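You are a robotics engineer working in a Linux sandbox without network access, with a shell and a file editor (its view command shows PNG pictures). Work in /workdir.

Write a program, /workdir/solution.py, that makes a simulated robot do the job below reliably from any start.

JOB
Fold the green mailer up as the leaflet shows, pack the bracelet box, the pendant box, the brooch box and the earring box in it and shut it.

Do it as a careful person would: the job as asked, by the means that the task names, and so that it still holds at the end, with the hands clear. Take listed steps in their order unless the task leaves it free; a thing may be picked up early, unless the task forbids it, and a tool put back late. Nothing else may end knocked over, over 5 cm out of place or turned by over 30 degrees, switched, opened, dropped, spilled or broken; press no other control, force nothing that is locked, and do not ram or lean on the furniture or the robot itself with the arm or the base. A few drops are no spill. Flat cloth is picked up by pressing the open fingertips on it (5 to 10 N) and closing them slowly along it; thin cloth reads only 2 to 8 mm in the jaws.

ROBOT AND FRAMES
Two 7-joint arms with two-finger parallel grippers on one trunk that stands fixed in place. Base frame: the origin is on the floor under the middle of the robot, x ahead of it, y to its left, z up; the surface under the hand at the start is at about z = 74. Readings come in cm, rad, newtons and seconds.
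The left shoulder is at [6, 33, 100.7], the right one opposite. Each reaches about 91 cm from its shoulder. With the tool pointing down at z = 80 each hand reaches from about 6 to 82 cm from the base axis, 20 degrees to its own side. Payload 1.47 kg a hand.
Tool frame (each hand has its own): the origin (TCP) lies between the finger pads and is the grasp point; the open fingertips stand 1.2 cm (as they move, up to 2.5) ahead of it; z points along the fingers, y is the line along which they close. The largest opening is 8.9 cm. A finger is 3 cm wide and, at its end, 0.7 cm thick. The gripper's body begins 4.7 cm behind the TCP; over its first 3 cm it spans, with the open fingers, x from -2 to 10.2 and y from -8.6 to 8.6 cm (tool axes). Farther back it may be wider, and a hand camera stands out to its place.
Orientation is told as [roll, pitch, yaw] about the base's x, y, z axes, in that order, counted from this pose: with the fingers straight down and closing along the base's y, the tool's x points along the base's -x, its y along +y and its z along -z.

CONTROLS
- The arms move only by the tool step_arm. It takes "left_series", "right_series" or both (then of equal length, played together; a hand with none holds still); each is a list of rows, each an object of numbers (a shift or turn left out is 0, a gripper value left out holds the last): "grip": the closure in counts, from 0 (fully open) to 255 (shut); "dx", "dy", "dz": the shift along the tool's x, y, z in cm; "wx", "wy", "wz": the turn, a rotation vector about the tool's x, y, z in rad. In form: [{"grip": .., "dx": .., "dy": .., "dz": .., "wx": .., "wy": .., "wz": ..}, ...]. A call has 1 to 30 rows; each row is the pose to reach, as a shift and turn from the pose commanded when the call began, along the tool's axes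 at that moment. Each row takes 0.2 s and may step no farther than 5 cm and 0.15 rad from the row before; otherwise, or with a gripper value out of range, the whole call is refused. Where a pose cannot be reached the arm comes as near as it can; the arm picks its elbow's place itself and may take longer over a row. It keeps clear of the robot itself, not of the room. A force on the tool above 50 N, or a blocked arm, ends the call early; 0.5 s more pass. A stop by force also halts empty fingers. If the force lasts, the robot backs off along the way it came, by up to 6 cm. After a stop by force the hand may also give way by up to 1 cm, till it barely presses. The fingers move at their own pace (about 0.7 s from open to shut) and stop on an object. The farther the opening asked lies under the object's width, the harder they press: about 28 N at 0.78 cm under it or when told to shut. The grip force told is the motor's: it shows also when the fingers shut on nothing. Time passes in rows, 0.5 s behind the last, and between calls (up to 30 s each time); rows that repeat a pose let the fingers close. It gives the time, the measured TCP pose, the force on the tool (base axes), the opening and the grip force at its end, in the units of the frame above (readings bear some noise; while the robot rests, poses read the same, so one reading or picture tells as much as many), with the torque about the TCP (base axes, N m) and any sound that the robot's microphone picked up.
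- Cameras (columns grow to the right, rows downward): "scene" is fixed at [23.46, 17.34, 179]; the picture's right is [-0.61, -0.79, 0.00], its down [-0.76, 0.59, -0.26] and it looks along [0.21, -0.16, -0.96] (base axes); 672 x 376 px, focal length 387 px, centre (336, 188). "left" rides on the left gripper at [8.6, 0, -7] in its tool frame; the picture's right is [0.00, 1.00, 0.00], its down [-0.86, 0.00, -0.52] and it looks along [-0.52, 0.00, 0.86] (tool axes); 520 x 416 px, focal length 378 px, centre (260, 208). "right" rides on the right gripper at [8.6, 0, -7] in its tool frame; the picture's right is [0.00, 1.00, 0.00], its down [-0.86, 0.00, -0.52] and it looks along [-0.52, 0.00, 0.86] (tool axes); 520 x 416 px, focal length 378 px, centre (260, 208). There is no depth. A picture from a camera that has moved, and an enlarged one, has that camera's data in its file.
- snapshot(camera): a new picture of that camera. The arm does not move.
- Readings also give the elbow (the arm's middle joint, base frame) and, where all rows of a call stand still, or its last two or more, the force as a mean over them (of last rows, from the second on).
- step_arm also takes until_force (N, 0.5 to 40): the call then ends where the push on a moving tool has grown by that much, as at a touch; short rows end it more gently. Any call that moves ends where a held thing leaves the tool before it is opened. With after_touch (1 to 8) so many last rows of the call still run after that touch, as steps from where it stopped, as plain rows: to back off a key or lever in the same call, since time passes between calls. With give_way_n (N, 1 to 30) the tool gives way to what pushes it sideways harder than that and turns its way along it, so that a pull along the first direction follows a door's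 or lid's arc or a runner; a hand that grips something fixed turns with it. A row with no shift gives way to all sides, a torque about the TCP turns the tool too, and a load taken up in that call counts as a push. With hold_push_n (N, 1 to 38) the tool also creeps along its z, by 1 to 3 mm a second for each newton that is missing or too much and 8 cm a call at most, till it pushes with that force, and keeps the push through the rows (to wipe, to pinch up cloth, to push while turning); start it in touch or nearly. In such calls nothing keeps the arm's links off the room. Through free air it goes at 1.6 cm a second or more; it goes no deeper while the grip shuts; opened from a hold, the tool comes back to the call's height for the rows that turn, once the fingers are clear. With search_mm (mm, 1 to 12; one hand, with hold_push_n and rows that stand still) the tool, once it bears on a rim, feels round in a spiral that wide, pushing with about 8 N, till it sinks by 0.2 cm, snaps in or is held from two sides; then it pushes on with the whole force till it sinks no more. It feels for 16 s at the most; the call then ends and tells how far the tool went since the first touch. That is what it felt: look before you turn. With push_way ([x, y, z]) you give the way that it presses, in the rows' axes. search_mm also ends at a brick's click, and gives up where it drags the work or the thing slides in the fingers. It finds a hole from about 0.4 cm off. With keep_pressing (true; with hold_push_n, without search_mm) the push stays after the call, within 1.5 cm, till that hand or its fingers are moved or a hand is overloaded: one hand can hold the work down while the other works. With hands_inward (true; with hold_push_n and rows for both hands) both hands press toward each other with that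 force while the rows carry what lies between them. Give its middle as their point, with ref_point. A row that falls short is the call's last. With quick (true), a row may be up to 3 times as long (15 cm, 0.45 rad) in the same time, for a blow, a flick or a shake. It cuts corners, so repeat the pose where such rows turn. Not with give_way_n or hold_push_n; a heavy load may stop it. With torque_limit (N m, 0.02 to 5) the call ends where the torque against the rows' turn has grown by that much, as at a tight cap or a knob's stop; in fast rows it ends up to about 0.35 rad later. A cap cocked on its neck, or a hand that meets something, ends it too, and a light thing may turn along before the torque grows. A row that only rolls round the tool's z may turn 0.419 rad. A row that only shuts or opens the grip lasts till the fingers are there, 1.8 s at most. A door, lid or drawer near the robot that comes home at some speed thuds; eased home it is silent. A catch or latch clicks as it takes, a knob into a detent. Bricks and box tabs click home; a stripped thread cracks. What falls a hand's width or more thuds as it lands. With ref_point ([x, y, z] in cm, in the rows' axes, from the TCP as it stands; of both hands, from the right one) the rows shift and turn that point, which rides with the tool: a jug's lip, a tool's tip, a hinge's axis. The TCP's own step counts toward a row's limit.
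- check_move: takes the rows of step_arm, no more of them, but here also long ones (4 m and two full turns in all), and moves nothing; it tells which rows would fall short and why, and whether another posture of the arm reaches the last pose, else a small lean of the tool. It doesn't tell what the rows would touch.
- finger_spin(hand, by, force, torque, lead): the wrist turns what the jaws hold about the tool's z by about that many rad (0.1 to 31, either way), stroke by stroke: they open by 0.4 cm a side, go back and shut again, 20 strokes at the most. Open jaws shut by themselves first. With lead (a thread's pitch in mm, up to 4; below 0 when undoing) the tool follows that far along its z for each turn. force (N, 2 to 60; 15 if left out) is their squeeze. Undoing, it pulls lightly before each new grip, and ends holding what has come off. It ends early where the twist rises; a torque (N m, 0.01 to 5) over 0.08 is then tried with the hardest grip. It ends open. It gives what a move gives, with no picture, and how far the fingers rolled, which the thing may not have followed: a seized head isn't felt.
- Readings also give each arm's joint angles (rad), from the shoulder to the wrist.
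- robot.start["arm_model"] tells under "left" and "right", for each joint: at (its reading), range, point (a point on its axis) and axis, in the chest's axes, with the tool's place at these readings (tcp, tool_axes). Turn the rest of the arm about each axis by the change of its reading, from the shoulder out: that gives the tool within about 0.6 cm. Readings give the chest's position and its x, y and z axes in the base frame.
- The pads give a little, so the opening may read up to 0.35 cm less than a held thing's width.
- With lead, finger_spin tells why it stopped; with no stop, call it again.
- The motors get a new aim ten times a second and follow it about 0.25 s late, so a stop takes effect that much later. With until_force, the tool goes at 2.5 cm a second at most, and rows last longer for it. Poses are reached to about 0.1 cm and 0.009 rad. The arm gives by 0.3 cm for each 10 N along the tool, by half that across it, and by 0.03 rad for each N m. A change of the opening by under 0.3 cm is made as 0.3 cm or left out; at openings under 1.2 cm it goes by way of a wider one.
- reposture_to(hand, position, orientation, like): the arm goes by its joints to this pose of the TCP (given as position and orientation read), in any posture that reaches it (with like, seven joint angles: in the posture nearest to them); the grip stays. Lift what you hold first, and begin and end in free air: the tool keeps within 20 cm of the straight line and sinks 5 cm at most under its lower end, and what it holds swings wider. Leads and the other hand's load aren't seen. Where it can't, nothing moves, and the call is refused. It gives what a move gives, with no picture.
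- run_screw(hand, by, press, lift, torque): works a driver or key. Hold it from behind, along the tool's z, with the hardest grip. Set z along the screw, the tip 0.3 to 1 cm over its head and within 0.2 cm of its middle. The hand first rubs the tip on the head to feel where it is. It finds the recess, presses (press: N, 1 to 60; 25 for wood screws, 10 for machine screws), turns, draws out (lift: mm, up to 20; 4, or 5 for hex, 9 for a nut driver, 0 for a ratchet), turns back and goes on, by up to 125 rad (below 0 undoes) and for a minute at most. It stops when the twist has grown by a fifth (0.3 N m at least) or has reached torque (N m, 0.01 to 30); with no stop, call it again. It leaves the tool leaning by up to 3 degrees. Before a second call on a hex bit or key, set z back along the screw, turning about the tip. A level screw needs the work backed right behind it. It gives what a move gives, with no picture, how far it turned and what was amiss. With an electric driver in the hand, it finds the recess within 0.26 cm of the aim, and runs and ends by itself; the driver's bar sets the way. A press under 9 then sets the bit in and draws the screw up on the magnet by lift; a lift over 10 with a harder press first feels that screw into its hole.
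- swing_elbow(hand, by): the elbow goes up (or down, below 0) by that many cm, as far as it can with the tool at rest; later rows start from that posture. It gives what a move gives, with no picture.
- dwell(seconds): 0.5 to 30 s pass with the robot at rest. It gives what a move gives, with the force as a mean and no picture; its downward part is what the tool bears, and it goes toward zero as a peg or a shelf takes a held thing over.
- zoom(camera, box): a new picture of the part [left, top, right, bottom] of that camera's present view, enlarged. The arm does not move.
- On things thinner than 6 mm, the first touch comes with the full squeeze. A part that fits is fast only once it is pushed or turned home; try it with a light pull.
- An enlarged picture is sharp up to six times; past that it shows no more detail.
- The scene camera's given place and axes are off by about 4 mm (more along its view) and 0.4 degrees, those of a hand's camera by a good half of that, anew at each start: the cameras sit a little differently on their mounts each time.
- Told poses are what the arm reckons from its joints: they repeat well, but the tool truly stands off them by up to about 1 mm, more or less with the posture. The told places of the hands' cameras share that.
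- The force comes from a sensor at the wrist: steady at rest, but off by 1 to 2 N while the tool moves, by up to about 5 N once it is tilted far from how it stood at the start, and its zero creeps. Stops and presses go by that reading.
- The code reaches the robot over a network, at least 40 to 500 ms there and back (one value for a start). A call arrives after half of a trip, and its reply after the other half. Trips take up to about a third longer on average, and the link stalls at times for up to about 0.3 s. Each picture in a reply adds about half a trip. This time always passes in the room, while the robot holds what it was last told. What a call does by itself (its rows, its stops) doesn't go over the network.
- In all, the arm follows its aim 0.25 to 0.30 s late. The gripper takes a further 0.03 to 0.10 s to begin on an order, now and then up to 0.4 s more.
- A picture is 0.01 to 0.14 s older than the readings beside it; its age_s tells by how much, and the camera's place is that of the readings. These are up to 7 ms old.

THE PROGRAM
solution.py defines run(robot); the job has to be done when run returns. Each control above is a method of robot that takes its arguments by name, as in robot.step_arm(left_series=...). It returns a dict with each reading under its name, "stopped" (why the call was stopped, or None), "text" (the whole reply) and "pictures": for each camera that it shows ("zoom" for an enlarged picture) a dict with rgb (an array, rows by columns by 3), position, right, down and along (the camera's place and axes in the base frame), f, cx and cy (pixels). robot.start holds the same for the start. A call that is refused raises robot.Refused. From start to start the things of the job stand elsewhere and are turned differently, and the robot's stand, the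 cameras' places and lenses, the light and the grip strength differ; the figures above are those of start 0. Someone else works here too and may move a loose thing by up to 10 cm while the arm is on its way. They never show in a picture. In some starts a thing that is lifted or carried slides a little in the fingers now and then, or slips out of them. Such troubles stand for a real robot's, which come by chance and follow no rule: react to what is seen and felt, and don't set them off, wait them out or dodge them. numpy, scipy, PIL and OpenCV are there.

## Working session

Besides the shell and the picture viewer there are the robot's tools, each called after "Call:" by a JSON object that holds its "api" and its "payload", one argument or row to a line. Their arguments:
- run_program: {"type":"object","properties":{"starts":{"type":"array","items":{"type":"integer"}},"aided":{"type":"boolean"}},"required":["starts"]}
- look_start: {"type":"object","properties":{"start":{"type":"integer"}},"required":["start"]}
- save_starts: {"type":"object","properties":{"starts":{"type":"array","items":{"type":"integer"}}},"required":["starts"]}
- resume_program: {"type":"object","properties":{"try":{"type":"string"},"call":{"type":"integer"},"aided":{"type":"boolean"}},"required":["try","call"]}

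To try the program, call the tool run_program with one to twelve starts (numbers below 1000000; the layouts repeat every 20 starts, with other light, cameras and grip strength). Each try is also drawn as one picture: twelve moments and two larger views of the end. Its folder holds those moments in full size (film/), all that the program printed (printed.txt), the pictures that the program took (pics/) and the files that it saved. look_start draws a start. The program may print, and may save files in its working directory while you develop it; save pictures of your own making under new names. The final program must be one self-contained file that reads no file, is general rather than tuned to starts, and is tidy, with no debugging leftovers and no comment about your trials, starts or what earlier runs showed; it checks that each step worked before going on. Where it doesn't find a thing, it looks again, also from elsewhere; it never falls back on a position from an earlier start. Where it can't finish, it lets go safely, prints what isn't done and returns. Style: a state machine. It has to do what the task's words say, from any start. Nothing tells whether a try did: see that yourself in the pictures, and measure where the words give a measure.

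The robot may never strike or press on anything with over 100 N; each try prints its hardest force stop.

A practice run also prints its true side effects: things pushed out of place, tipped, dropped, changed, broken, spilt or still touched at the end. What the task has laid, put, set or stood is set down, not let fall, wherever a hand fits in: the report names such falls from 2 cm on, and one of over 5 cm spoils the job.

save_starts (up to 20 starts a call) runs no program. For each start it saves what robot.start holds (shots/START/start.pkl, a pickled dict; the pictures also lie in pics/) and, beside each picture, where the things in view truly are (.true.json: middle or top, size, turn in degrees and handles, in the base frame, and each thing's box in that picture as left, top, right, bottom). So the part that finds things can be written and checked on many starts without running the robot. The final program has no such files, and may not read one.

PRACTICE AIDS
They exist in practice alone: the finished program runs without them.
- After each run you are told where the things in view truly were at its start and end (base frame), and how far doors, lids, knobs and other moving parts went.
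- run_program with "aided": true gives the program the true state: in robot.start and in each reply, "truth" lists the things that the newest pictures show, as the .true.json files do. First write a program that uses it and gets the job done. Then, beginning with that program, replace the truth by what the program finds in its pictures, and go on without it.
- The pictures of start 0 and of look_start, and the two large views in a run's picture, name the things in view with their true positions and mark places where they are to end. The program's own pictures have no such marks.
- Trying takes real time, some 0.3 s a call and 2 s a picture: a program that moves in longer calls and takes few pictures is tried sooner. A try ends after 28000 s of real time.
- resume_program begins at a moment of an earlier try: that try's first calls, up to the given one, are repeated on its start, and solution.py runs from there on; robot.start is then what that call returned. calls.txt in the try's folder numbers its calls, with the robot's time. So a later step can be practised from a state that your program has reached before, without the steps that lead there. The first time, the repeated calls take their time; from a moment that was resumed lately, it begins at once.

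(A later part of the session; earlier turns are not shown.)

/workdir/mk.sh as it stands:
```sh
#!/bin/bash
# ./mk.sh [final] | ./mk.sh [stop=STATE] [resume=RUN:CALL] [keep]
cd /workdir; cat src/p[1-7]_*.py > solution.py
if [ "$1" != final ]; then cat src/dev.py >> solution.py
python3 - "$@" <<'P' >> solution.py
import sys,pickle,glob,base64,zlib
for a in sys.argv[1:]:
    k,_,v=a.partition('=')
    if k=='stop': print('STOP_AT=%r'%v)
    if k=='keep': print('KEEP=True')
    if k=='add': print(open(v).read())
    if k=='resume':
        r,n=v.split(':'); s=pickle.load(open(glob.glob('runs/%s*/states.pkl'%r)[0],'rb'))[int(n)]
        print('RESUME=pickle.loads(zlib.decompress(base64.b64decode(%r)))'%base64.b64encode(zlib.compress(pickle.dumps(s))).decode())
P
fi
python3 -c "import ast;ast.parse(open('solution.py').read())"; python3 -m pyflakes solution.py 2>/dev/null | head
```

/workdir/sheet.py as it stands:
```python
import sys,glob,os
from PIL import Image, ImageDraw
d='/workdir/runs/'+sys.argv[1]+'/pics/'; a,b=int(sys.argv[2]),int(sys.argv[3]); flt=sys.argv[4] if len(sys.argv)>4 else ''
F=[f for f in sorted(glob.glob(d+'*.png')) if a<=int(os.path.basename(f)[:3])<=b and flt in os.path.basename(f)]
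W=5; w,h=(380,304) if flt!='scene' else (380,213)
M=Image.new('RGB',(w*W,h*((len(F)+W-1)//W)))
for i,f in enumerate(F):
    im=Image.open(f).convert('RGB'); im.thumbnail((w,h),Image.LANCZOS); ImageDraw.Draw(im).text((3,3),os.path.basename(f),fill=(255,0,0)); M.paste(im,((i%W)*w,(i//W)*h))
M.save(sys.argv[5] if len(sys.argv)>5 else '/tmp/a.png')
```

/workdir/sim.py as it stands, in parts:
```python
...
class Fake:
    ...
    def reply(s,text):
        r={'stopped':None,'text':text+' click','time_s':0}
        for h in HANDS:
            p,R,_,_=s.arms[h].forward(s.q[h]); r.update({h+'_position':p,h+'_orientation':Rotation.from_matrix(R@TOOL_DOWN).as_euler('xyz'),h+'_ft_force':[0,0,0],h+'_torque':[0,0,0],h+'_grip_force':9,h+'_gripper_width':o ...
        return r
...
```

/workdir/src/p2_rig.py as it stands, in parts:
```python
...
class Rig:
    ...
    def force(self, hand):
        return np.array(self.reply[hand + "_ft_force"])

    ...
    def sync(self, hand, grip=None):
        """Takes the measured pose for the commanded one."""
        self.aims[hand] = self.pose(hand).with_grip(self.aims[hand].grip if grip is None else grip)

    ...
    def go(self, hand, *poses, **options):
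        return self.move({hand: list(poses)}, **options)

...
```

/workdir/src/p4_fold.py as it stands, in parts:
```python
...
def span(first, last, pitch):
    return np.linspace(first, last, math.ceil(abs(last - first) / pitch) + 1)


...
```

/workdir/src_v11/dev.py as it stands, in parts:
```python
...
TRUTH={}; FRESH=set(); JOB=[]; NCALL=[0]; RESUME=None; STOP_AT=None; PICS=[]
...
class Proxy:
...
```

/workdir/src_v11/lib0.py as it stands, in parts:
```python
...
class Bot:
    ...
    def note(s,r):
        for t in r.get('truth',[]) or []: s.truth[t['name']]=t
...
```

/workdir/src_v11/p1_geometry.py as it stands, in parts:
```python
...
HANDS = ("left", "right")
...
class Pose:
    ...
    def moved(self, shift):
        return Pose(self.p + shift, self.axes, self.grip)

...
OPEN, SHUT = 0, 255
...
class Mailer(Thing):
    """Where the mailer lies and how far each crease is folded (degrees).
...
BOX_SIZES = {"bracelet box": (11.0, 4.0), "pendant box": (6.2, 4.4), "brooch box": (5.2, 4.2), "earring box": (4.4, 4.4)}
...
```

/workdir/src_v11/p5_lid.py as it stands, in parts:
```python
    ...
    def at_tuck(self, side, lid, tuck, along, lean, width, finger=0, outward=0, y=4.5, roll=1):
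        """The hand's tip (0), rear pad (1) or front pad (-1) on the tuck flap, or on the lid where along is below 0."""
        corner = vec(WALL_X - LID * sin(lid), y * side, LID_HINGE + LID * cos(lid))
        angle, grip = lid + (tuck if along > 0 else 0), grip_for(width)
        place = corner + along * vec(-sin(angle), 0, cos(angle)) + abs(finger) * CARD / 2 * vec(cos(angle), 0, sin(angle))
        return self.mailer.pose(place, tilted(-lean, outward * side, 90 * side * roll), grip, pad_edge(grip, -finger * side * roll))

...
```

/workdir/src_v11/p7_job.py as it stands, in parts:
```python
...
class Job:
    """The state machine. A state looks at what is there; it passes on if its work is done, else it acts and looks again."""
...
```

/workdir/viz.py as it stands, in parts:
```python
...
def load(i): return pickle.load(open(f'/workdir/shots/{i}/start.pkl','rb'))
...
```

View /tmp/a.png

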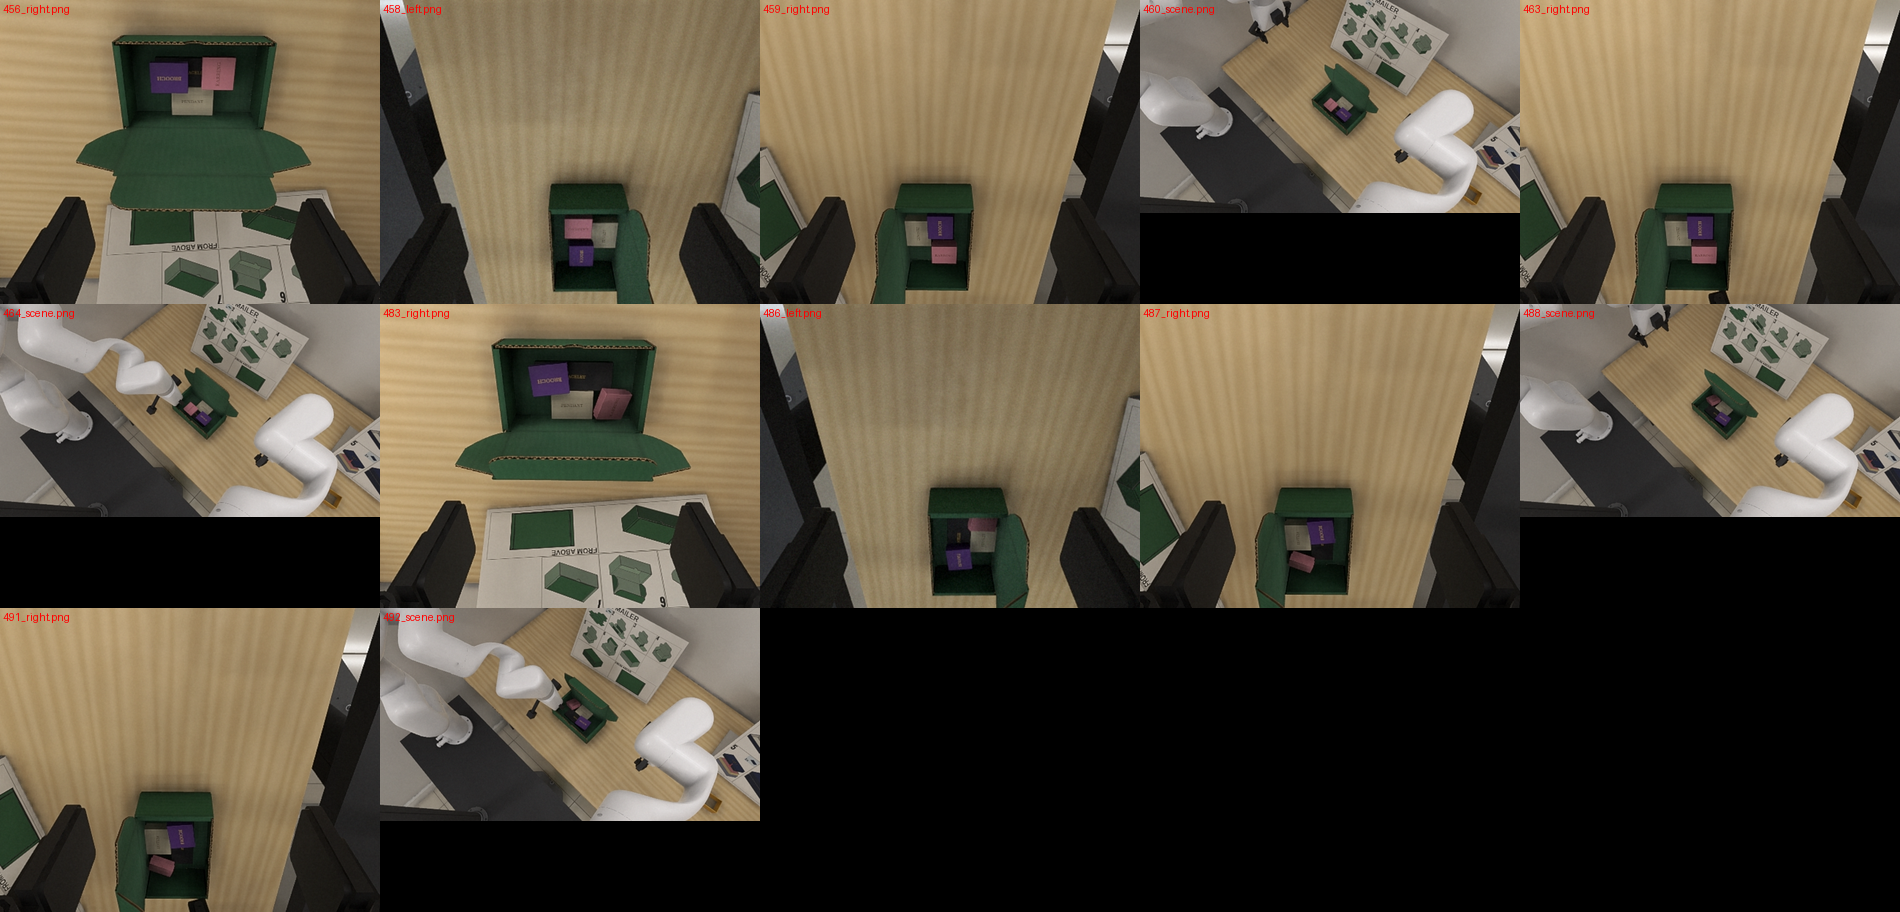

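```bash
cd /workdir
cat > src/x_peek2.py <<'E'
def run(robot):
    note(robot.start); print(robot.start['text'][:900])
    for c in ('scene','left','right'):
        r=robot.snapshot(camera=c); note(r)
    t=TRUTH['green mailer']; print(t['centre'],t['yaw'])
    m=Mailer(44,0,0)
    for n in BOX_SIZES:
        if n in TRUTH: print(n,TRUTH[n]['centre'],TRUTH[n].get('yaw'))
E
./mk.sh add=src/x_peek2.py
```

```text
(no output)
```

Call:
{"api": "resume_program", "payload": {
  "try": "115_start154",
  "call": 429,
  "aided": true
}}

```text
start 154: the program ran to its end; ended at 886 s after 3 calls; force stops 0; side effects: mailer left side is still touched; mailer left inner is still touched; picture: runs/116_start154/film.png
truly, at the start (base frame, cm): green mailer middle [34.7, -9.2, 74.1], turned -79.0 degrees; bracelet box middle [49.2, 16.5, 74.8], turned -173.0 degrees; green mailer inside top [35.1, -9.1, 74.3], turned -79.0 degrees; pendant box middle [54.5, -32.0, 74.8], turned 49.0 degrees; brooch box middle [68.7, -26.6, 74.8], turned -177.0 degrees; earring box middle [45.1, 28.0, 74.8], turned -87.0 degrees; green mailer right lid wing middle [53.5, -16.7, 74.1], turned to 0.0 degrees (shut 90.0, open 0.0); green mailer right back ear middle [45.2, -19.4, 74.1], turned to 0.0 degrees (shut 90.0, open 0.0); green mailer left back ear middle [40.8, 4.2, 74.1], turned to 0.0 degrees (shut 90.0, open 0.0); green mailer left lid wing middle [49.5, 4.7, 74.1], turned to 0.0 degrees (shut 90.0, open 0.0); green mailer right inner wall middle [38.3, -28.1, 74.1], turned to 0.0 degrees (shut 90.0, open 0.0); green mailer right wall top middle [37.7, -25.0, 74.1], turned to 0.0 degrees (shut 90.0, open 0.0); green mailer left inner wall middle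 [31.1, 9.8, 74.1], turned to 0.0 degrees (shut 90.0, open 0.0); green mailer left wall top middle [31.7, 6.6, 74.1], turned to 0.0 degrees (shut 90.0, open 0.0); green mailer right outer wall middle [37.1, -21.7, 74.1], turned to -0.0 degrees (shut 90.0, open 0.0); green mailer left outer wall middle [32.3, 3.4, 74.1], turned to -0.0 degrees (shut 90.0, open 0.0)
truly, at the end (base frame, cm): green mailer middle [44.6, -0.2, 74.1], turned -90.0 degrees; bracelet box middle [43.5, -0.1, 75.1], turned 89.0 degrees; green mailer inside top [45.0, -0.2, 74.3], turned -90.0 degrees; pendant box middle [47.8, -0.4, 75.1], turned 90.0 degrees; brooch box middle [43.8, -3.6, 76.8], turned -90.0 degrees; earring box middle [43.2, 3.2, 76.8], turned 179.0 degrees; green mailer left front ear middle [41.4, 9.3, 77.0], turned to 89.5 degrees (shut 90.0, open 0.0); green mailer left wall top middle [44.6, 9.3, 80.1], turned to 84.9 degrees (shut 90.0, open 0.0); green mailer left inner wall middle [44.6, 9.0, 77.2], turned to 95.6 degrees (shut 90.0, open 0.0); green mailer left outer wall middle [44.6, 9.7, 77.1], turned to 89.7 degrees (shut 90.0, open 0.0); green mailer left back ear middle [47.8, 9.3, 77.0], turned to 89.5 degrees (shut 90.0, open 0.0); green mailer front wall middle [38.9, -0.2, 77.1], turned to 89.3 degrees (shut 90.0, open 0.0); green mailer left lid wing middle [50.5, 10.6, 85.6], turned to 0.3 degrees (shut 90.0, open 0.0); green mailer back wall middle [50.2, -0.2, 77.1], turned to 89.2 degrees (shut 90.0, open 0.0); green mailer lid middle [50.5, -0.2, 85.5], turned to -1.2 degrees (shut 90.0, open 0.0); green mailer right wall top middle [44.5, -9.7, 80.1], turned to 89.5 degrees (shut 90.0, open 0.0)
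truly, parts that move: green mailer right lid wing turns from 90 (shut) to 0 (open) degrees: 0 at the start, 0 to 0.1 on the way, 0.1 at the end; green mailer right back ear turns from 90 (shut) to 0 (open) degrees: 0 at the start, -36.1 to 144.9 on the way, 89.5 at the end; green mailer left back ear turns from 90 (shut) to 0 (open) degrees: 0 at the start, -36.1 to 145.9 on the way, 89.5 at the end; green mailer left lid wing turns from 90 (shut) to 0 (open) degrees: 0 at the start, 0 to 0.4 on the way, 0.3 at the end; green mailer right inner wall turns from 90 (shut) to 0 (open) degrees: 0 at the start, 0 to 108.2 on the way, 89.8 at the end; green mailer right wall top turns from 90 (shut) to 0 (open) degrees: 0 at the start, -0.5 to 98.9 on the way, 89.5 at the end; green mailer left inner wall turns from 90 (shut) to 0 (open) degrees: 0 at the start, 0 to 108.7 on the way, 95.6 at the end; green mailer left wall top turns from 90 (shut) to 0 (open) degrees: 0 at the start, 0 to 98.1 on the way, 84.9 at the end
time_s: 885.1
left_position: [41.45, 9.35, 79.61]
left_orientation: [-0.003, -0.267, -0.002]
left_ft_force: [-1.1, -0.1, 4.7]
left_torque: [0.18, -0.29, 0.08]
left_gripper_width: 0.96
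left_grip_force: 27.7
left_joint angles: [0.208, 0.105, 0.367, 2.562, -0.621, 0.307, -1.998]
left_elbow: [13.4, 29.52, 129.33]
right_position: [42.02, -29.01, 103.01]
right_orientation: [-0.002, 0.002, 1.571]
right_ft_force: [-0.2, -0.9, 0.6]
right_torque: [0.13, -0.02, 0.02]
right_gripper_width: 8.89
right_grip_force: 0.1
right_joint angles: [-0.003, -0.398, 0.096, 2.248, 0.038, 1.288, 1.646]
right_elbow: [-0.5, -32.51, 129.69]
left joints allow a turn about the tool's z of: [1.047, -5.061]
chest position: [-0.02, 0.0, 100.71]
chest axes: [[1.0, 0.0, 0.0001], [0.0, 1.0, 0.0], [-0.0001, 0.0, 1.0]]
[44.6, -0.2, 74.2] -90.0
bracelet box [43.5, -0.1, 75.2] 89.0
pendant box [47.8, -0.4, 75.2] 90.0
brooch box [43.8, -3.6, 76.8] -90.0
earring box [43.2, 3.2, 76.9] 179.0
```

Call:
{"api": "resume_program", "payload": {
  "try": "115_start154",
  "call": 435,
  "aided": true
}}

```text
start 154: the program ran to its end; ended at 901 s after 3 calls; force stops 0; side effects: mailer flap is still touched; mailer left side is still touched; mailer left inner is still touched; picture: runs/117_start154/film.png
truly, at the start (base frame, cm): green mailer middle [34.7, -9.2, 74.1], turned -79.0 degrees; bracelet box middle [49.2, 16.5, 74.8], turned -173.0 degrees; green mailer inside top [35.1, -9.1, 74.3], turned -79.0 degrees; pendant box middle [54.5, -32.0, 74.8], turned 49.0 degrees; brooch box middle [68.7, -26.6, 74.8], turned -177.0 degrees; earring box middle [45.1, 28.0, 74.8], turned -87.0 degrees; green mailer right lid wing middle [53.5, -16.7, 74.1], turned to 0.0 degrees (shut 90.0, open 0.0); green mailer right back ear middle [45.2, -19.4, 74.1], turned to 0.0 degrees (shut 90.0, open 0.0); green mailer left back ear middle [40.8, 4.2, 74.1], turned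 to 0.0 degrees (shut 90.0, open 0.0); green mailer left lid wing middle [49.5, 4.7, 74.1], turned to 0.0 degrees (shut 90.0, open 0.0); green mailer right inner wall middle [38.3, -28.1, 74.1], turned to 0.0 degrees (shut 90.0, open 0.0); green mailer right wall top middle [37.7, -25.0, 74.1], turned to 0.0 degrees (shut 90.0, open 0.0); green mailer left inner wall middle [31.1, 9.8, 74.1], turned to 0.0 degrees (shut 90.0, open 0.0); green mailer left wall top middle [31.7, 6.6, 74.1], turned to 0.0 degrees (shut 90.0, open 0.0); green mailer right outer wall middle [37.1, -21.7, 74.1], turned to -0.0 degrees (shut 90.0, open 0.0); green mailer left outer wall middle [32.3, 3.4, 74.1], turned to -0.0 degrees (shut 90.0, open 0.0)
truly, at the end (base frame, cm): green mailer middle [44.6, -0.2, 74.2], turned -90.0 degrees; bracelet box middle [43.6, -0.1, 75.2], turned 90.0 degrees; green mailer inside top [45.0, -0.2, 74.3], turned -90.0 degrees; pendant box middle [47.8, -0.3, 75.2], turned 90.0 degrees; brooch box middle [43.6, -3.4, 76.9], turned -84.0 degrees; earring box middle [47.5, 5.6, 76.3], turned 165.0 degrees; green mailer left front ear middle [41.4, 9.4, 77.0], turned to 89.5 degrees (shut 90.0, open 0.0); green mailer left wall top middle [44.6, 9.4, 80.1], turned to 84.9 degrees (shut 90.0, open 0.0); green mailer left inner wall middle [44.6, 9.0, 77.2], turned to 95.5 degrees (shut 90.0, open 0.0); green mailer left outer wall middle [44.6, 9.7, 77.1], turned to 89.6 degrees (shut 90.0, open 0.0); green mailer tuck flap middle [49.6, -0.2, 92.4], turned to 61.2 degrees (shut 90.0, open 0.0); green mailer right lid wing middle [51.1, -11.0, 85.6], turned to 0.1 degrees (shut 90.0, open 0.0); green mailer front wall middle [38.9, -0.2, 77.1], turned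 to 89.4 degrees (shut 90.0, open 0.0); green mailer lid middle [51.1, -0.2, 85.5], turned to -4.5 degrees (shut 90.0, open 0.0); green mailer left lid wing middle [51.1, 10.7, 85.6], turned to 0.3 degrees (shut 90.0, open 0.0); green mailer back wall middle [50.3, -0.2, 77.1], turned to 88.0 degrees (shut 90.0, open 0.0)
truly, parts that move: green mailer right lid wing turns from 90 (shut) to 0 (open) degrees: 0 at the start, 0 to 0.1 on the way, 0.1 at the end; green mailer right back ear turns from 90 (shut) to 0 (open) degrees: 0 at the start, 0 to 0 on the way, 0 at the end; green mailer left back ear turns from 90 (shut) to 0 (open) degrees: 0 at the start, 0 to 89.5 on the way, 89.5 at the end; green mailer left lid wing turns from 90 (shut) to 0 (open) degrees: 0 at the start, 0 to 0.3 on the way, 0.3 at the end; green mailer right inner wall turns from 90 (shut) to 0 (open) degrees: 0 at the start, 0 to 0 on the way, 0 at the end; green mailer right wall top turns from 90 (shut) to 0 (open) degrees: 0 at the start, 0 to 89.5 on the way, 89.5 at the end; green mailer left inner wall turns from 90 (shut) to 0 (open) degrees: 0 at the start, 0 to 95.6 on the way, 95.5 at the end; green mailer left wall top turns from 90 (shut) to 0 (open) degrees: 0 at the start, 0 to 84.9 on the way, 84.9 at the end
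time_s: 900.2
left_position: [41.45, 9.38, 79.57]
left_orientation: [-0.005, -0.274, 0.0]
left_ft_force: [1.5, -1.7, 3.7]
left_torque: [0.12, -0.24, 0.15]
left_gripper_width: 0.96
left_grip_force: 27.7
left_joint angles: [0.213, 0.105, 0.36, 2.566, -0.644, 0.3, -1.976]
left_elbow: [13.4, 29.52, 129.33]
right_position: [48.87, -7.47, 93.05]
right_orientation: [-1.283, -0.55, 2.62]
right_ft_force: [-4.8, 1.0, 1.5]
right_torque: [0.31, -0.32, -0.4]
right_gripper_width: 0.31
right_grip_force: 24.6
right_joint angles: [-0.002, 0.044, 0.197, 2.522, 1.918, 1.058, -0.449]
right_elbow: [12.4, -32.01, 129.69]
right joints allow a turn about the tool's z of: [3.491, -2.618]
chest position: [-0.02, 0.0, 100.71]
chest axes: [[1.0, 0.0, 0.0001], [0.0, 1.0, 0.0], [-0.0001, 0.0, 1.0]]
[44.6, -0.2, 74.2] -90.0
bracelet box [43.6, -0.1, 75.2] 90.0
pendant box [47.8, -0.3, 75.2] 90.0
brooch box [43.6, -3.4, 76.9] -84.0
earring box [47.5, 5.6, 76.3] 165.0
```

Call:
{"api": "resume_program", "payload": {
  "try": "115_start154",
  "call": 433,
  "aided": true
}}

```text
start 154: the program ran to its end; ended at 894 s after 3 calls; force stops 0; side effects: mailer flap is still touched; mailer left side is still touched; mailer left inner is still touched; picture: runs/118_start154/film.png
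truly, at the start (base frame, cm): green mailer middle [34.7, -9.2, 74.1], turned -79.0 degrees; bracelet box middle [49.2, 16.5, 74.8], turned -173.0 degrees; green mailer inside top [35.1, -9.1, 74.3], turned -79.0 degrees; pendant box middle [54.5, -32.0, 74.8], turned 49.0 degrees; brooch box middle [68.7, -26.6, 74.8], turned -177.0 degrees; earring box middle [45.1, 28.0, 74.8], turned -87.0 degrees; green mailer right lid wing middle [53.5, -16.7, 74.1], turned to 0.0 degrees (shut 90.0, open 0.0); green mailer right back ear middle [45.2, -19.4, 74.1], turned to 0.0 degrees (shut 90.0, open 0.0); green mailer left back ear middle [40.8, 4.2, 74.1], turned to 0.0 degrees (shut 90.0, open 0.0); green mailer left lid wing middle [49.5, 4.7, 74.1], turned to 0.0 degrees (shut 90.0, open 0.0); green mailer right inner wall middle [38.3, -28.1, 74.1], turned to 0.0 degrees (shut 90.0, open 0.0); green mailer right wall top middle [37.7, -25.0, 74.1], turned to 0.0 degrees (shut 90.0, open 0.0); green mailer left inner wall middle [31.1, 9.8, 74.1], turned to 0.0 degrees (shut 90.0, open 0.0); green mailer left wall top middle [31.7, 6.6, 74.1], turned to 0.0 degrees (shut 90.0, open 0.0); green mailer right outer wall middle [37.1, -21.7, 74.1], turned to -0.0 degrees (shut 90.0, open 0.0); green mailer left outer wall middle [32.3, 3.4, 74.1], turned to -0.0 degrees (shut 90.0, open 0.0)
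truly, at the end (base frame, cm): green mailer middle [44.5, -0.2, 74.2], turned -90.0 degrees; bracelet box middle [43.4, -0.1, 75.2], turned 89.0 degrees; green mailer inside top [44.9, -0.2, 74.3], turned -90.0 degrees; pendant box middle [47.8, -0.3, 75.2], turned 90.0 degrees; brooch box middle [43.8, -3.5, 76.9], turned -90.0 degrees; earring box middle [43.2, 3.2, 76.9], turned 179.0 degrees; green mailer left front ear middle [41.3, 9.4, 77.0], turned to 89.5 degrees (shut 90.0, open 0.0); green mailer left wall top middle [44.5, 9.3, 80.1], turned to 84.9 degrees (shut 90.0, open 0.0); green mailer left inner wall middle [44.5, 9.0, 77.2], turned to 95.5 degrees (shut 90.0, open 0.0); green mailer left outer wall middle [44.5, 9.7, 77.1], turned to 89.7 degrees (shut 90.0, open 0.0); green mailer tuck flap middle [50.3, -0.2, 93.6], turned to 0.3 degrees (shut 90.0, open 0.0); green mailer right lid wing middle [50.2, -11.0, 85.6], turned to 0.1 degrees (shut 90.0, open 0.0); green mailer front wall middle [38.8, -0.1, 77.1], turned to 89.4 degrees (shut 90.0, open 0.0); green mailer left lid wing middle [50.3, 10.7, 85.6], turned to 0.3 degrees (shut 90.0, open 0.0); green mailer lid middle [50.3, -0.2, 85.5], turned to 0.2 degrees (shut 90.0, open 0.0); green mailer back wall middle [50.2, -0.2, 77.1], turned to 89.4 degrees (shut 90.0, open 0.0)
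truly, parts that move: green mailer right lid wing turns from 90 (shut) to 0 (open) degrees: 0 at the start, 0 to 0.1 on the way, 0.1 at the end; green mailer right back ear turns from 90 (shut) to 0 (open) degrees: 0 at the start, 0 to 0 on the way, 0 at the end; green mailer left back ear turns from 90 (shut) to 0 (open) degrees: 0 at the start, 0 to 89.5 on the way, 89.5 at the end; green mailer left lid wing turns from 90 (shut) to 0 (open) degrees: 0 at the start, 0 to 0.3 on the way, 0.3 at the end; green mailer right inner wall turns from 90 (shut) to 0 (open) degrees: 0 at the start, 0 to 0 on the way, 0 at the end; green mailer right wall top turns from 90 (shut) to 0 (open) degrees: 0 at the start, 0 to 89.5 on the way, 89.5 at the end; green mailer left inner wall turns from 90 (shut) to 0 (open) degrees: 0 at the start, 0 to 95.6 on the way, 95.5 at the end; green mailer left wall top turns from 90 (shut) to 0 (open) degrees: 0 at the start, 0 to 84.9 on the way, 84.9 at the end
time_s: 893.6
left_position: [41.38, 9.37, 79.57]
left_orientation: [-0.003, -0.274, -0.002]
left_ft_force: [-0.9, -1.3, 3.5]
left_mean force: [-1.3, -1.0, 4.91]
left_torque: [0.17, -0.31, 0.11]
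left_gripper_width: 0.96
left_grip_force: 28.7
left_joint angles: [0.213, 0.103, 0.361, 2.567, -0.642, 0.3, -1.977]
left_elbow: [13.3, 29.5, 129.29]
right_position: [50.3, -7.47, 94.63]
right_orientation: [0.0, -1.134, 1.567]
right_ft_force: [-4.4, 0.3, -1.8]
right_mean force: [-4.28, 0.65, -1.67]
right_torque: [0.38, -0.26, -0.57]
right_gripper_width: 0.29
right_grip_force: 25.0
right_joint angles: [0.019, 0.152, 0.122, 2.224, 1.337, 1.154, 0.848]
right_elbow: [15.61, -32.19, 128.9]
right joints allow a turn about the tool's z of: [2.094, -3.84]
chest position: [-0.02, 0.0, 100.71]
chest axes: [[1.0, 0.0, 0.0001], [0.0, 1.0, 0.0], [-0.0001, 0.0, 1.0]]
[44.5, -0.2, 74.2] -90.0
bracelet box [43.4, -0.1, 75.2] 89.0
pendant box [47.8, -0.3, 75.2] 90.0
brooch box [43.8, -3.5, 76.9] -90.0
earring box [43.2, 3.2, 76.9] 179.0
```

```bash
cd /workdir && cat > src/x_tuck.py <<'E'
def run(robot):
    note(robot.start); j=Job(Proxy(robot)); j.robot=j.rig.robot; JOB.append(j)
    [j.rig.sync(h,SHUT) for h in HANDS]
    f=j.folder; rig=j.rig; f.mailer=Mailer(44.5,-0.15,0)
    side=-1; hand='right'
    path = [f.at_tuck(side, -t / 8, t, 2.6, t * 7 / 8, 0, 0, 65, 5.2, -1) for t in span(0, 118, 7)]
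    off=rig.aims[hand].p-path[0].p; print('off',off)
    path=[p.moved(off) for p in path]
    def show(k):
        r=robot.snapshot(camera='scene'); note(r)
        print(k,TRUTH['green mailer']['centre'],TRUTH['earring box']['centre'],TRUTH['brooch box']['centre'],rig.force('left'),rig.force('right'),ang()[-60:])
    for k in range(1,len(path),2):
        rig.go(hand,*path[k:k+2]); show(k)
    for k in range(len(path)-2,8,-2):
        rig.go(hand,path[k],path[k-1]); show(k)
E
python3 - <<'E'
import pickle,glob
s=pickle.load(open('/workdir/runs/091_start10/states.pkl','rb'))
print([(k,v['state']) for k,v in s.items()])
E
```

```text
[(4, 'survey'), (19, 'clear'), (33, 'clear'), (49, 'clear'), (52, 'break_in'), (83, 'break_in'), (86, 'back_wall'), (110, 'back_wall'), (113, 'front_wall'), (134, 'front_wall'), (137, 'ears'), (148, 'ears'), (171, 'ears'), (194, 'ears'), (197, 'loosen'), (217, 'loosen'), (220, 'left_wall'), (251, 'left_wall'), (254, 'right_wall'), (283, 'right_wall'), (286, 'pack'), (304, 'pack'), (307, 'pack'), (321, 'pack'), (344, 'pack'), (347, 'pack'), (366, 'pack'), (369, 'pack'), (388, 'pack'), (391, 'lid_flaps'), (418, 'lid_flaps'), (442, 'lid_flaps'), (466, 'lid_flaps'), (472, 'shut'), (502, 'shut')]
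```

```bash
cd /workdir && ./mk.sh resume=091_start10:391 add=src/x_tuck.py
```

```text
(no output)
```

Call:
{"api": "resume_program", "payload": {
  "try": "115_start154",
  "call": 433,
  "aided": true
}}

```text
start 154: the program ran to its end; ended at 911 s after 26 calls; force stops 0; side effects: mailer flap is still touched; mailer left side is still touched; mailer left inner is still touched; picture: runs/119_start154/film.png
truly, at the start (base frame, cm): green mailer middle [34.7, -9.2, 74.1], turned -79.0 degrees; bracelet box middle [49.2, 16.5, 74.8], turned -173.0 degrees; green mailer inside top [35.1, -9.1, 74.3], turned -79.0 degrees; pendant box middle [54.5, -32.0, 74.8], turned 49.0 degrees; brooch box middle [68.7, -26.6, 74.8], turned -177.0 degrees; earring box middle [45.1, 28.0, 74.8], turned -87.0 degrees; green mailer right lid wing middle [53.5, -16.7, 74.1], turned to 0.0 degrees (shut 90.0, open 0.0); green mailer right back ear middle [45.2, -19.4, 74.1], turned to 0.0 degrees (shut 90.0, open 0.0); green mailer left back ear middle [40.8, 4.2, 74.1], turned to 0.0 degrees (shut 90.0, open 0.0); green mailer left lid wing middle [49.5, 4.7, 74.1], turned to 0.0 degrees (shut 90.0, open 0.0); green mailer right inner wall middle [38.3, -28.1, 74.1], turned to 0.0 degrees (shut 90.0, open 0.0); green mailer right wall top middle [37.7, -25.0, 74.1], turned to 0.0 degrees (shut 90.0, open 0.0); green mailer left inner wall middle [31.1, 9.8, 74.1], turned to 0.0 degrees (shut 90.0, open 0.0); green mailer left wall top middle [31.7, 6.6, 74.1], turned to 0.0 degrees (shut 90.0, open 0.0); green mailer right outer wall middle [37.1, -21.7, 74.1], turned to -0.0 degrees (shut 90.0, open 0.0); green mailer left outer wall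 middle [32.3, 3.4, 74.1], turned to -0.0 degrees (shut 90.0, open 0.0)
truly, at the end (base frame, cm): green mailer middle [44.6, -0.2, 74.2], turned -90.0 degrees; bracelet box middle [43.5, -0.1, 75.2], turned 90.0 degrees; green mailer inside top [45.0, -0.2, 74.3], turned -90.0 degrees; pendant box middle [47.9, -0.3, 75.2], turned 90.0 degrees; brooch box middle [43.9, -3.5, 76.9], turned -90.0 degrees; earring box middle [43.3, 3.2, 76.9], turned 180.0 degrees; green mailer left front ear middle [41.4, 9.3, 77.0], turned to 89.5 degrees (shut 90.0, open 0.0); green mailer left wall top middle [44.6, 9.3, 80.1], turned to 84.9 degrees (shut 90.0, open 0.0); green mailer left inner wall middle [44.6, 9.0, 77.2], turned to 95.5 degrees (shut 90.0, open 0.0); green mailer left outer wall middle [44.6, 9.7, 77.1], turned to 89.6 degrees (shut 90.0, open 0.0); green mailer tuck flap middle [49.5, -0.2, 92.4], turned to 61.0 degrees (shut 90.0, open 0.0); green mailer right lid wing middle [51.1, -11.0, 85.6], turned to 0.1 degrees (shut 90.0, open 0.0); green mailer front wall middle [38.9, -0.2, 77.1], turned to 89.4 degrees (shut 90.0, open 0.0); green mailer lid middle [51.0, -0.2, 85.5], turned to -4.2 degrees (shut 90.0, open 0.0); green mailer left lid wing middle [51.0, 10.7, 85.6], turned to 0.3 degrees (shut 90.0, open 0.0); green mailer back wall middle [50.4, -0.2, 77.1], turned to 88.0 degrees (shut 90.0, open 0.0)
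truly, parts that move: green mailer right lid wing turns from 90 (shut) to 0 (open) degrees: 0 at the start, 0 to 0.1 on the way, 0.1 at the end; green mailer right back ear turns from 90 (shut) to 0 (open) degrees: 0 at the start, 0 to 0 on the way, 0 at the end; green mailer left back ear turns from 90 (shut) to 0 (open) degrees: 0 at the start, 0 to 89.5 on the way, 89.5 at the end; green mailer left lid wing turns from 90 (shut) to 0 (open) degrees: 0 at the start, 0 to 0.3 on the way, 0.3 at the end; green mailer right inner wall turns from 90 (shut) to 0 (open) degrees: 0 at the start, 0 to 0 on the way, 0 at the end; green mailer right wall top turns from 90 (shut) to 0 (open) degrees: 0 at the start, 0 to 89.5 on the way, 89.5 at the end; green mailer left inner wall turns from 90 (shut) to 0 (open) degrees: 0 at the start, 0 to 95.6 on the way, 95.5 at the end; green mailer left wall top turns from 90 (shut) to 0 (open) degrees: 0 at the start, 0 to 84.9 on the way, 84.9 at the end
off [ 0.15  0.09 -0.  ]
1 [44.6, -0.2, 74.2] [43.3, 3.2, 76.9] [43.9, -3.5, 76.9] [-0.2 -1.6  4.1] [-6.2  1.  -1.5] .4 ba=89.4 tu=12.2 Lfe=89.5 Lbe=89.5 Lo=89.6 Lt=84.9 Li=95.5
3 [44.7, -0.2, 74.2] [43.3, 3.2, 76.9] [44.0, -3.5, 76.9] [ 1.6 -2.3  3. ] [-6.6  1.4 -0.3] .4 ba=88.9 tu=24.8 Lfe=89.5 Lbe=89.5 Lo=89.6 Lt=84.9 Li=95.5
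5 [44.7, -0.2, 74.2] [43.3, 3.2, 76.9] [44.0, -3.5, 76.8] [ 1.8 -2.6  3.4] [-6.1  0.5  0.4] .9 li=-2.1 tu=39.0 Lfe=89.5 Lbe=89.5 Lo=89.6 Lt=84.9 Li=95.5
7 [44.7, -0.2, 74.2] [43.3, 3.2, 76.9] [44.0, -3.6, 76.9] [ 2.3 -2.4  3. ] [-7.   1.2  1.5] .3 li=-3.1 tu=52.7 Lfe=89.5 Lbe=89.5 Lo=89.6 Lt=84.9 Li=95.5
9 [44.6, -0.2, 74.2] [43.3, 3.2, 76.9] [43.9, -3.5, 76.9] [ 2.  -2.3  3.1] [-6.8  2.1  1.9] .7 li=-4.6 tu=67.0 Lfe=89.5 Lbe=89.5 Lo=89.6 Lt=84.9 Li=95.5
11 [44.6, -0.2, 74.2] [43.3, 3.2, 76.9] [43.9, -3.5, 76.9] [ 1.8 -2.3  3.8] [-6.4  2.4  1. ] .7 li=-5.8 tu=80.9 Lfe=89.5 Lbe=89.5 Lo=89.6 Lt=84.9 Li=95.5
13 [44.6, -0.2, 74.2] [43.3, 3.2, 76.9] [43.9, -3.5, 76.9] [ 1.9 -2.   3.6] [-6.9  1.4  2. ] .1 li=-7.4 tu=95.1 Lfe=89.5 Lbe=89.5 Lo=89.6 Lt=84.9 Li=95.5
15 [44.6, -0.2, 74.2] [43.3, 3.2, 76.9] [43.9, -3.5, 76.9] [ 2.1 -2.5  3.6] [-6.4  2.   2.6] .7 Lfe=89.5 Lbe=89.5 Lo=89.6 Lt=84.9 Li=95.5 Ro=90.3 Rt=89.5
17 [44.6, -0.2, 74.2] [43.3, 3.2, 76.9] [43.9, -3.5, 76.9] [ 1.7 -1.9  3.7] [-6.3  1.3  1.6] .6 Lfe=89.5 Lbe=89.5 Lo=89.6 Lt=84.9 Li=95.5 Ro=90.3 Rt=89.5
16 [44.6, -0.2, 74.2] [43.3, 3.2, 76.9] [43.9, -3.5, 76.9] [ 2.1 -1.6  3.6] [-5.8  2.1  1. ] .4 Lfe=89.5 Lbe=89.5 Lo=89.6 Lt=84.9 Li=95.5 Ro=90.3 Rt=89.5
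14 [44.6, -0.2, 74.2] [43.3, 3.2, 76.9] [43.9, -3.5, 76.9] [ 1.6 -2.1  3.2] [-5.4  2.7  1.5] .0 Lfe=89.5 Lbe=89.5 Lo=89.6 Lt=84.9 Li=95.5 Ro~90.3 Rt~89.5
12 [44.6, -0.2, 74.2] [43.3, 3.2, 76.9] [43.9, -3.5, 76.9] [ 1.2 -2.2  3.4] [-4.9  2.4  1.9] .7 Lfe=89.5 Lbe=89.5 Lo=89.6 Lt=84.9 Li=95.5 Ro~90.3 Rt~89.5
10 [44.6, -0.2, 74.2] [43.3, 3.2, 76.9] [43.9, -3.5, 76.9] [ 1.  -2.1  3.8] [-4.7  2.   1.4] .0 Lfe=89.5 Lbe=89.5 Lo=89.6 Lt=84.9 Li=95.5 Ro~90.3 Rt~89.5
```

```bash
cd /workdir && ./mk.sh add=src/x_peek2.py
```

```text
(no output)
```

Call:
{"api": "resume_program", "payload": {
  "try": "115_start154",
  "call": 434,
  "aided": true
}}

```text
start 154: the program ran to its end; ended at 898 s after 3 calls; force stops 0; side effects: mailer flap is still touched; mailer left side is still touched; mailer left inner is still touched; picture: runs/120_start154/film.png
truly, at the start (base frame, cm): green mailer middle [34.7, -9.2, 74.1], turned -79.0 degrees; bracelet box middle [49.2, 16.5, 74.8], turned -173.0 degrees; green mailer inside top [35.1, -9.1, 74.3], turned -79.0 degrees; pendant box middle [54.5, -32.0, 74.8], turned 49.0 degrees; brooch box middle [68.7, -26.6, 74.8], turned -177.0 degrees; earring box middle [45.1, 28.0, 74.8], turned -87.0 degrees; green mailer right lid wing middle [53.5, -16.7, 74.1], turned to 0.0 degrees (shut 90.0, open 0.0); green mailer right back ear middle [45.2, -19.4, 74.1], turned to 0.0 degrees (shut 90.0, open 0.0); green mailer left back ear middle [40.8, 4.2, 74.1], turned to 0.0 degrees (shut 90.0, open 0.0); green mailer left lid wing middle [49.5, 4.7, 74.1], turned to 0.0 degrees (shut 90.0, open 0.0); green mailer right inner wall middle [38.3, -28.1, 74.1], turned to 0.0 degrees (shut 90.0, open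 0.0); green mailer right wall top middle [37.7, -25.0, 74.1], turned to 0.0 degrees (shut 90.0, open 0.0); green mailer left inner wall middle [31.1, 9.8, 74.1], turned to 0.0 degrees (shut 90.0, open 0.0); green mailer left wall top middle [31.7, 6.6, 74.1], turned to 0.0 degrees (shut 90.0, open 0.0); green mailer right outer wall middle [37.1, -21.7, 74.1], turned to -0.0 degrees (shut 90.0, open 0.0); green mailer left outer wall middle [32.3, 3.4, 74.1], turned to -0.0 degrees (shut 90.0, open 0.0)
truly, at the end (base frame, cm): green mailer middle [44.6, -0.1, 74.2], turned -90.0 degrees; bracelet box middle [43.6, -0.1, 75.2], turned 90.0 degrees; green mailer inside top [45.0, -0.1, 74.3], turned -90.0 degrees; pendant box middle [47.9, -0.3, 75.2], turned 90.0 degrees; brooch box middle [43.7, -3.4, 76.9], turned -84.0 degrees; earring box middle [47.5, 5.6, 76.3], turned 165.0 degrees; green mailer left front ear middle [41.4, 9.4, 77.0], turned to 89.5 degrees (shut 90.0, open 0.0); green mailer left wall top middle [44.6, 9.4, 80.1], turned to 84.9 degrees (shut 90.0, open 0.0); green mailer left inner wall middle [44.6, 9.0, 77.2], turned to 95.5 degrees (shut 90.0, open 0.0); green mailer left outer wall middle [44.6, 9.7, 77.1], turned to 89.6 degrees (shut 90.0, open 0.0); green mailer right lid wing middle [51.8, -11.0, 85.5], turned to 0.1 degrees (shut 90.0, open 0.0); green mailer tuck flap middle [50.4, -0.1, 90.1], turned to 116.0 degrees (shut 90.0, open 0.0); green mailer lid middle [51.8, -0.1, 85.4], turned to -9.2 degrees (shut 90.0, open 0.0); green mailer front wall middle [39.0, -0.2, 77.1], turned to 89.4 degrees (shut 90.0, open 0.0); green mailer right wall top middle [44.6, -9.7, 80.1], turned to 89.5 degrees (shut 90.0, open 0.0);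 green mailer left lid wing middle [51.8, 10.7, 85.5], turned to 0.3 degrees (shut 90.0, open 0.0)
truly, parts that move: green mailer right lid wing turns from 90 (shut) to 0 (open) degrees: 0 at the start, 0 to 0.1 on the way, 0.1 at the end; green mailer right back ear turns from 90 (shut) to 0 (open) degrees: 0 at the start, 0 to 0 on the way, 0 at the end; green mailer left back ear turns from 90 (shut) to 0 (open) degrees: 0 at the start, 0 to 89.5 on the way, 89.5 at the end; green mailer left lid wing turns from 90 (shut) to 0 (open) degrees: 0 at the start, 0 to 0.3 on the way, 0.3 at the end; green mailer right inner wall turns from 90 (shut) to 0 (open) degrees: 0 at the start, 0 to 0 on the way, 0 at the end; green mailer right wall top turns from 90 (shut) to 0 (open) degrees: 0 at the start, 0 to 89.5 on the way, 89.5 at the end; green mailer left inner wall turns from 90 (shut) to 0 (open) degrees: 0 at the start, 0 to 95.6 on the way, 95.5 at the end; green mailer left wall top turns from 90 (shut) to 0 (open) degrees: 0 at the start, 0 to 84.9 on the way, 84.9 at the end
time_s: 897.7
left_position: [41.48, 9.38, 79.57]
left_orientation: [-0.003, -0.272, 0.002]
left_ft_force: [1.2, -1.3, 4.2]
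left_torque: [0.14, -0.18, 0.14]
left_gripper_width: 0.96
left_grip_force: 27.7
left_joint angles: [0.211, 0.106, 0.36, 2.564, -0.641, 0.302, -1.979]
left_elbow: [13.4, 29.52, 129.33]
right_position: [49.59, -7.45, 90.01]
right_orientation: [-1.674, 0.22, 2.693]
right_ft_force: [-6.2, 2.3, 1.7]
right_torque: [0.49, -0.12, -0.34]
right_gripper_width: 0.29
right_grip_force: 24.6
right_joint angles: [-0.042, 0.379, 0.14, 2.506, 2.08, 1.499, -1.59]
right_elbow: [21.7, -32.91, 125.99]
right joints allow a turn about the tool's z of: [4.712, -1.396]
chest position: [-0.03, 0.0, 100.71]
chest axes: [[1.0, 0.0, 0.0002], [0.0, 1.0, 0.0], [-0.0002, 0.0, 1.0]]
[44.6, -0.1, 74.2] -90.0
bracelet box [43.6, -0.1, 75.2] 90.0
pendant box [47.9, -0.3, 75.2] 90.0
brooch box [43.7, -3.4, 76.9] -84.0
earring box [47.5, 5.6, 76.3] 165.0
```

```bash
cd /workdir && python3 - <<'E'
s=open('src/x_tuck.py').read()
i=s.index('    for k in range(1,len')
open('src/x_tuck2.py','w').write(s[:i]+"    rig.go(hand,*path[1:]); show(0); print(rig.reply['text'][:400])\n    rig.go(hand,*path[:8:-1]); show(1)\n")
E
./mk.sh resume=091_start10:391 add=src/x_tuck2.py
```

```text
(no output)
```

Call:
{"api": "resume_program", "payload": {
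  "try": "115_start154",
  "call": 433,
  "aided": true
}}

```text
start 154: the program ran to its end; ended at 901 s after 4 calls; force stops 0; side effects: mailer flap is still touched; mailer left side is still touched; mailer left inner is still touched; picture: runs/121_start154/film.png
truly, at the start (base frame, cm): green mailer middle [34.7, -9.2, 74.1], turned -79.0 degrees; bracelet box middle [49.2, 16.5, 74.8], turned -173.0 degrees; green mailer inside top [35.1, -9.1, 74.3], turned -79.0 degrees; pendant box middle [54.5, -32.0, 74.8], turned 49.0 degrees; brooch box middle [68.7, -26.6, 74.8], turned -177.0 degrees; earring box middle [45.1, 28.0, 74.8], turned -87.0 degrees; green mailer right lid wing middle [53.5, -16.7, 74.1], turned to 0.0 degrees (shut 90.0, open 0.0); green mailer right back ear middle [45.2, -19.4, 74.1], turned to 0.0 degrees (shut 90.0, open 0.0); green mailer left back ear middle [40.8, 4.2, 74.1], turned to 0.0 degrees (shut 90.0, open 0.0); green mailer left lid wing middle [49.5, 4.7, 74.1], turned to 0.0 degrees (shut 90.0, open 0.0); green mailer right inner wall middle [38.3, -28.1, 74.1], turned to 0.0 degrees (shut 90.0, open 0.0); green mailer right wall top middle [37.7, -25.0, 74.1], turned to 0.0 degrees (shut 90.0, open 0.0); green mailer left inner wall middle [31.1, 9.8, 74.1], turned to 0.0 degrees (shut 90.0, open 0.0); green mailer left wall top middle [31.7, 6.6, 74.1], turned to 0.0 degrees (shut 90.0, open 0.0); green mailer right outer wall middle [37.1, -21.7, 74.1], turned to -0.0 degrees (shut 90.0, open 0.0); green mailer left outer wall middle [32.3, 3.4, 74.1], turned to -0.0 degrees (shut 90.0, open 0.0)
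truly, at the end (base frame, cm): green mailer middle [44.6, -0.2, 74.2], turned -90.0 degrees; bracelet box middle [43.5, -0.1, 75.2], turned 90.0 degrees; green mailer inside top [45.0, -0.2, 74.3], turned -90.0 degrees; pendant box middle [47.9, -0.3, 75.2], turned 90.0 degrees; brooch box middle [43.9, -3.5, 76.9], turned -90.0 degrees; earring box middle [43.3, 3.2, 76.9], turned 180.0 degrees; green mailer left front ear middle [41.4, 9.3, 77.0], turned to 89.5 degrees (shut 90.0, open 0.0); green mailer left wall top middle [44.6, 9.4, 80.1], turned to 84.9 degrees (shut 90.0, open 0.0); green mailer left inner wall middle [44.6, 9.0, 77.2], turned to 95.5 degrees (shut 90.0, open 0.0); green mailer left outer wall middle [44.6, 9.7, 77.1], turned to 89.6 degrees (shut 90.0, open 0.0); green mailer tuck flap middle [49.5, -0.1, 92.5], turned to 60.7 degrees (shut 90.0, open 0.0); green mailer right lid wing middle [51.1, -11.0, 85.6], turned to 0.1 degrees (shut 90.0, open 0.0); green mailer front wall middle [38.9, -0.2, 77.1], turned to 89.4 degrees (shut 90.0, open 0.0); green mailer lid middle [51.1, -0.1, 85.5], turned to -4.2 degrees (shut 90.0, open 0.0); green mailer left lid wing middle [51.0, 10.7, 85.6], turned to 0.3 degrees (shut 90.0, open 0.0); green mailer back wall middle [50.4, -0.1, 77.1], turned to 88.1 degrees (shut 90.0, open 0.0)
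truly, parts that move: green mailer right lid wing turns from 90 (shut) to 0 (open) degrees: 0 at the start, 0 to 0.1 on the way, 0.1 at the end; green mailer right back ear turns from 90 (shut) to 0 (open) degrees: 0 at the start, 0 to 0 on the way, 0 at the end; green mailer left back ear turns from 90 (shut) to 0 (open) degrees: 0 at the start, 0 to 89.5 on the way, 89.5 at the end; green mailer left lid wing turns from 90 (shut) to 0 (open) degrees: 0 at the start, 0 to 0.3 on the way, 0.3 at the end; green mailer right inner wall turns from 90 (shut) to 0 (open) degrees: 0 at the start, 0 to 0 on the way, 0 at the end; green mailer right wall top turns from 90 (shut) to 0 (open) degrees: 0 at the start, 0 to 89.5 on the way, 89.5 at the end; green mailer left inner wall turns from 90 (shut) to 0 (open) degrees: 0 at the start, 0 to 95.6 on the way, 95.5 at the end; green mailer left wall top turns from 90 (shut) to 0 (open) degrees: 0 at the start, 0 to 84.9 on the way, 84.9 at the end
off [ 0.15  0.09 -0.  ]
0 [44.7, -0.1, 74.2] [43.3, 3.2, 76.9] [44.0, -3.5, 76.8] [ 2.3 -2.   2.9] [-5.9  2.   2.3] .5 Lfe=89.5 Lbe=89.5 Lo=89.6 Lt=84.9 Li=95.5 Ro=89.3 Rt=89.5
time_s: 897.7
left_position: [41.49, 9.39, 79.56]
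left_orientation: [-0.005, -0.272, 0.002]
left_ft_force: [2.3, -2.0, 2.9]
left_torque: [0.14, -0.14, 0.18]
left_gripper_width: 0.96
left_grip_force: 27.7
left_joint angles: [0.211, 0.106, 0.36, 2.564, -0.641, 0.302, -1.977]
left_elbow: [13.4, 29.49, 129.29]
right_position: [49.57, -7.45, 90.03]
right_orientation: [-1.672, 0.213, 2.698]
right_ft_for
1 [44.6, -0.2, 74.2] [43.3, 3.2, 76.9] [43.9, -3.5, 76.9] [ 1.3 -1.7  5.9] [-5.   1.1  1.3] .7 Lfe=89.5 Lbe=89.5 Lo=89.6 Lt=84.9 Li=95.5 Ro~89.3 Rt~89.5
```

```bash
cd /workdir && ./mk.sh final && cmp solution.py runs/115_start151/solution.py && echo restored; ls runs/115_start153/pics | grep png | awk -F_ '$1>=370 && $1<=480' | tr '\n' ' '
```

```text
restored
370_left.png 371_right.png 372_scene.png 376_right.png 378_right.png 382_right.png 383_left.png 384_scene.png 391_left.png 392_right.png 393_scene.png 396_right.png 397_scene.png 405_left.png 406_right.png 407_scene.png 411_left.png 413_left.png 418_left.png 419_right.png 420_scene.png 427_left.png 428_right.png 429_scene.png 431_right.png 433_left.png 434_right.png 435_scene.png 438_right.png 439_scene.png 458_right.png 461_left.png 462_right.png 463_scene.png 466_right.png 467_scene.png 
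```

```bash
cd /workdir && python3 sheet.py 115_start153 376 431
```

```text
(no output)
```

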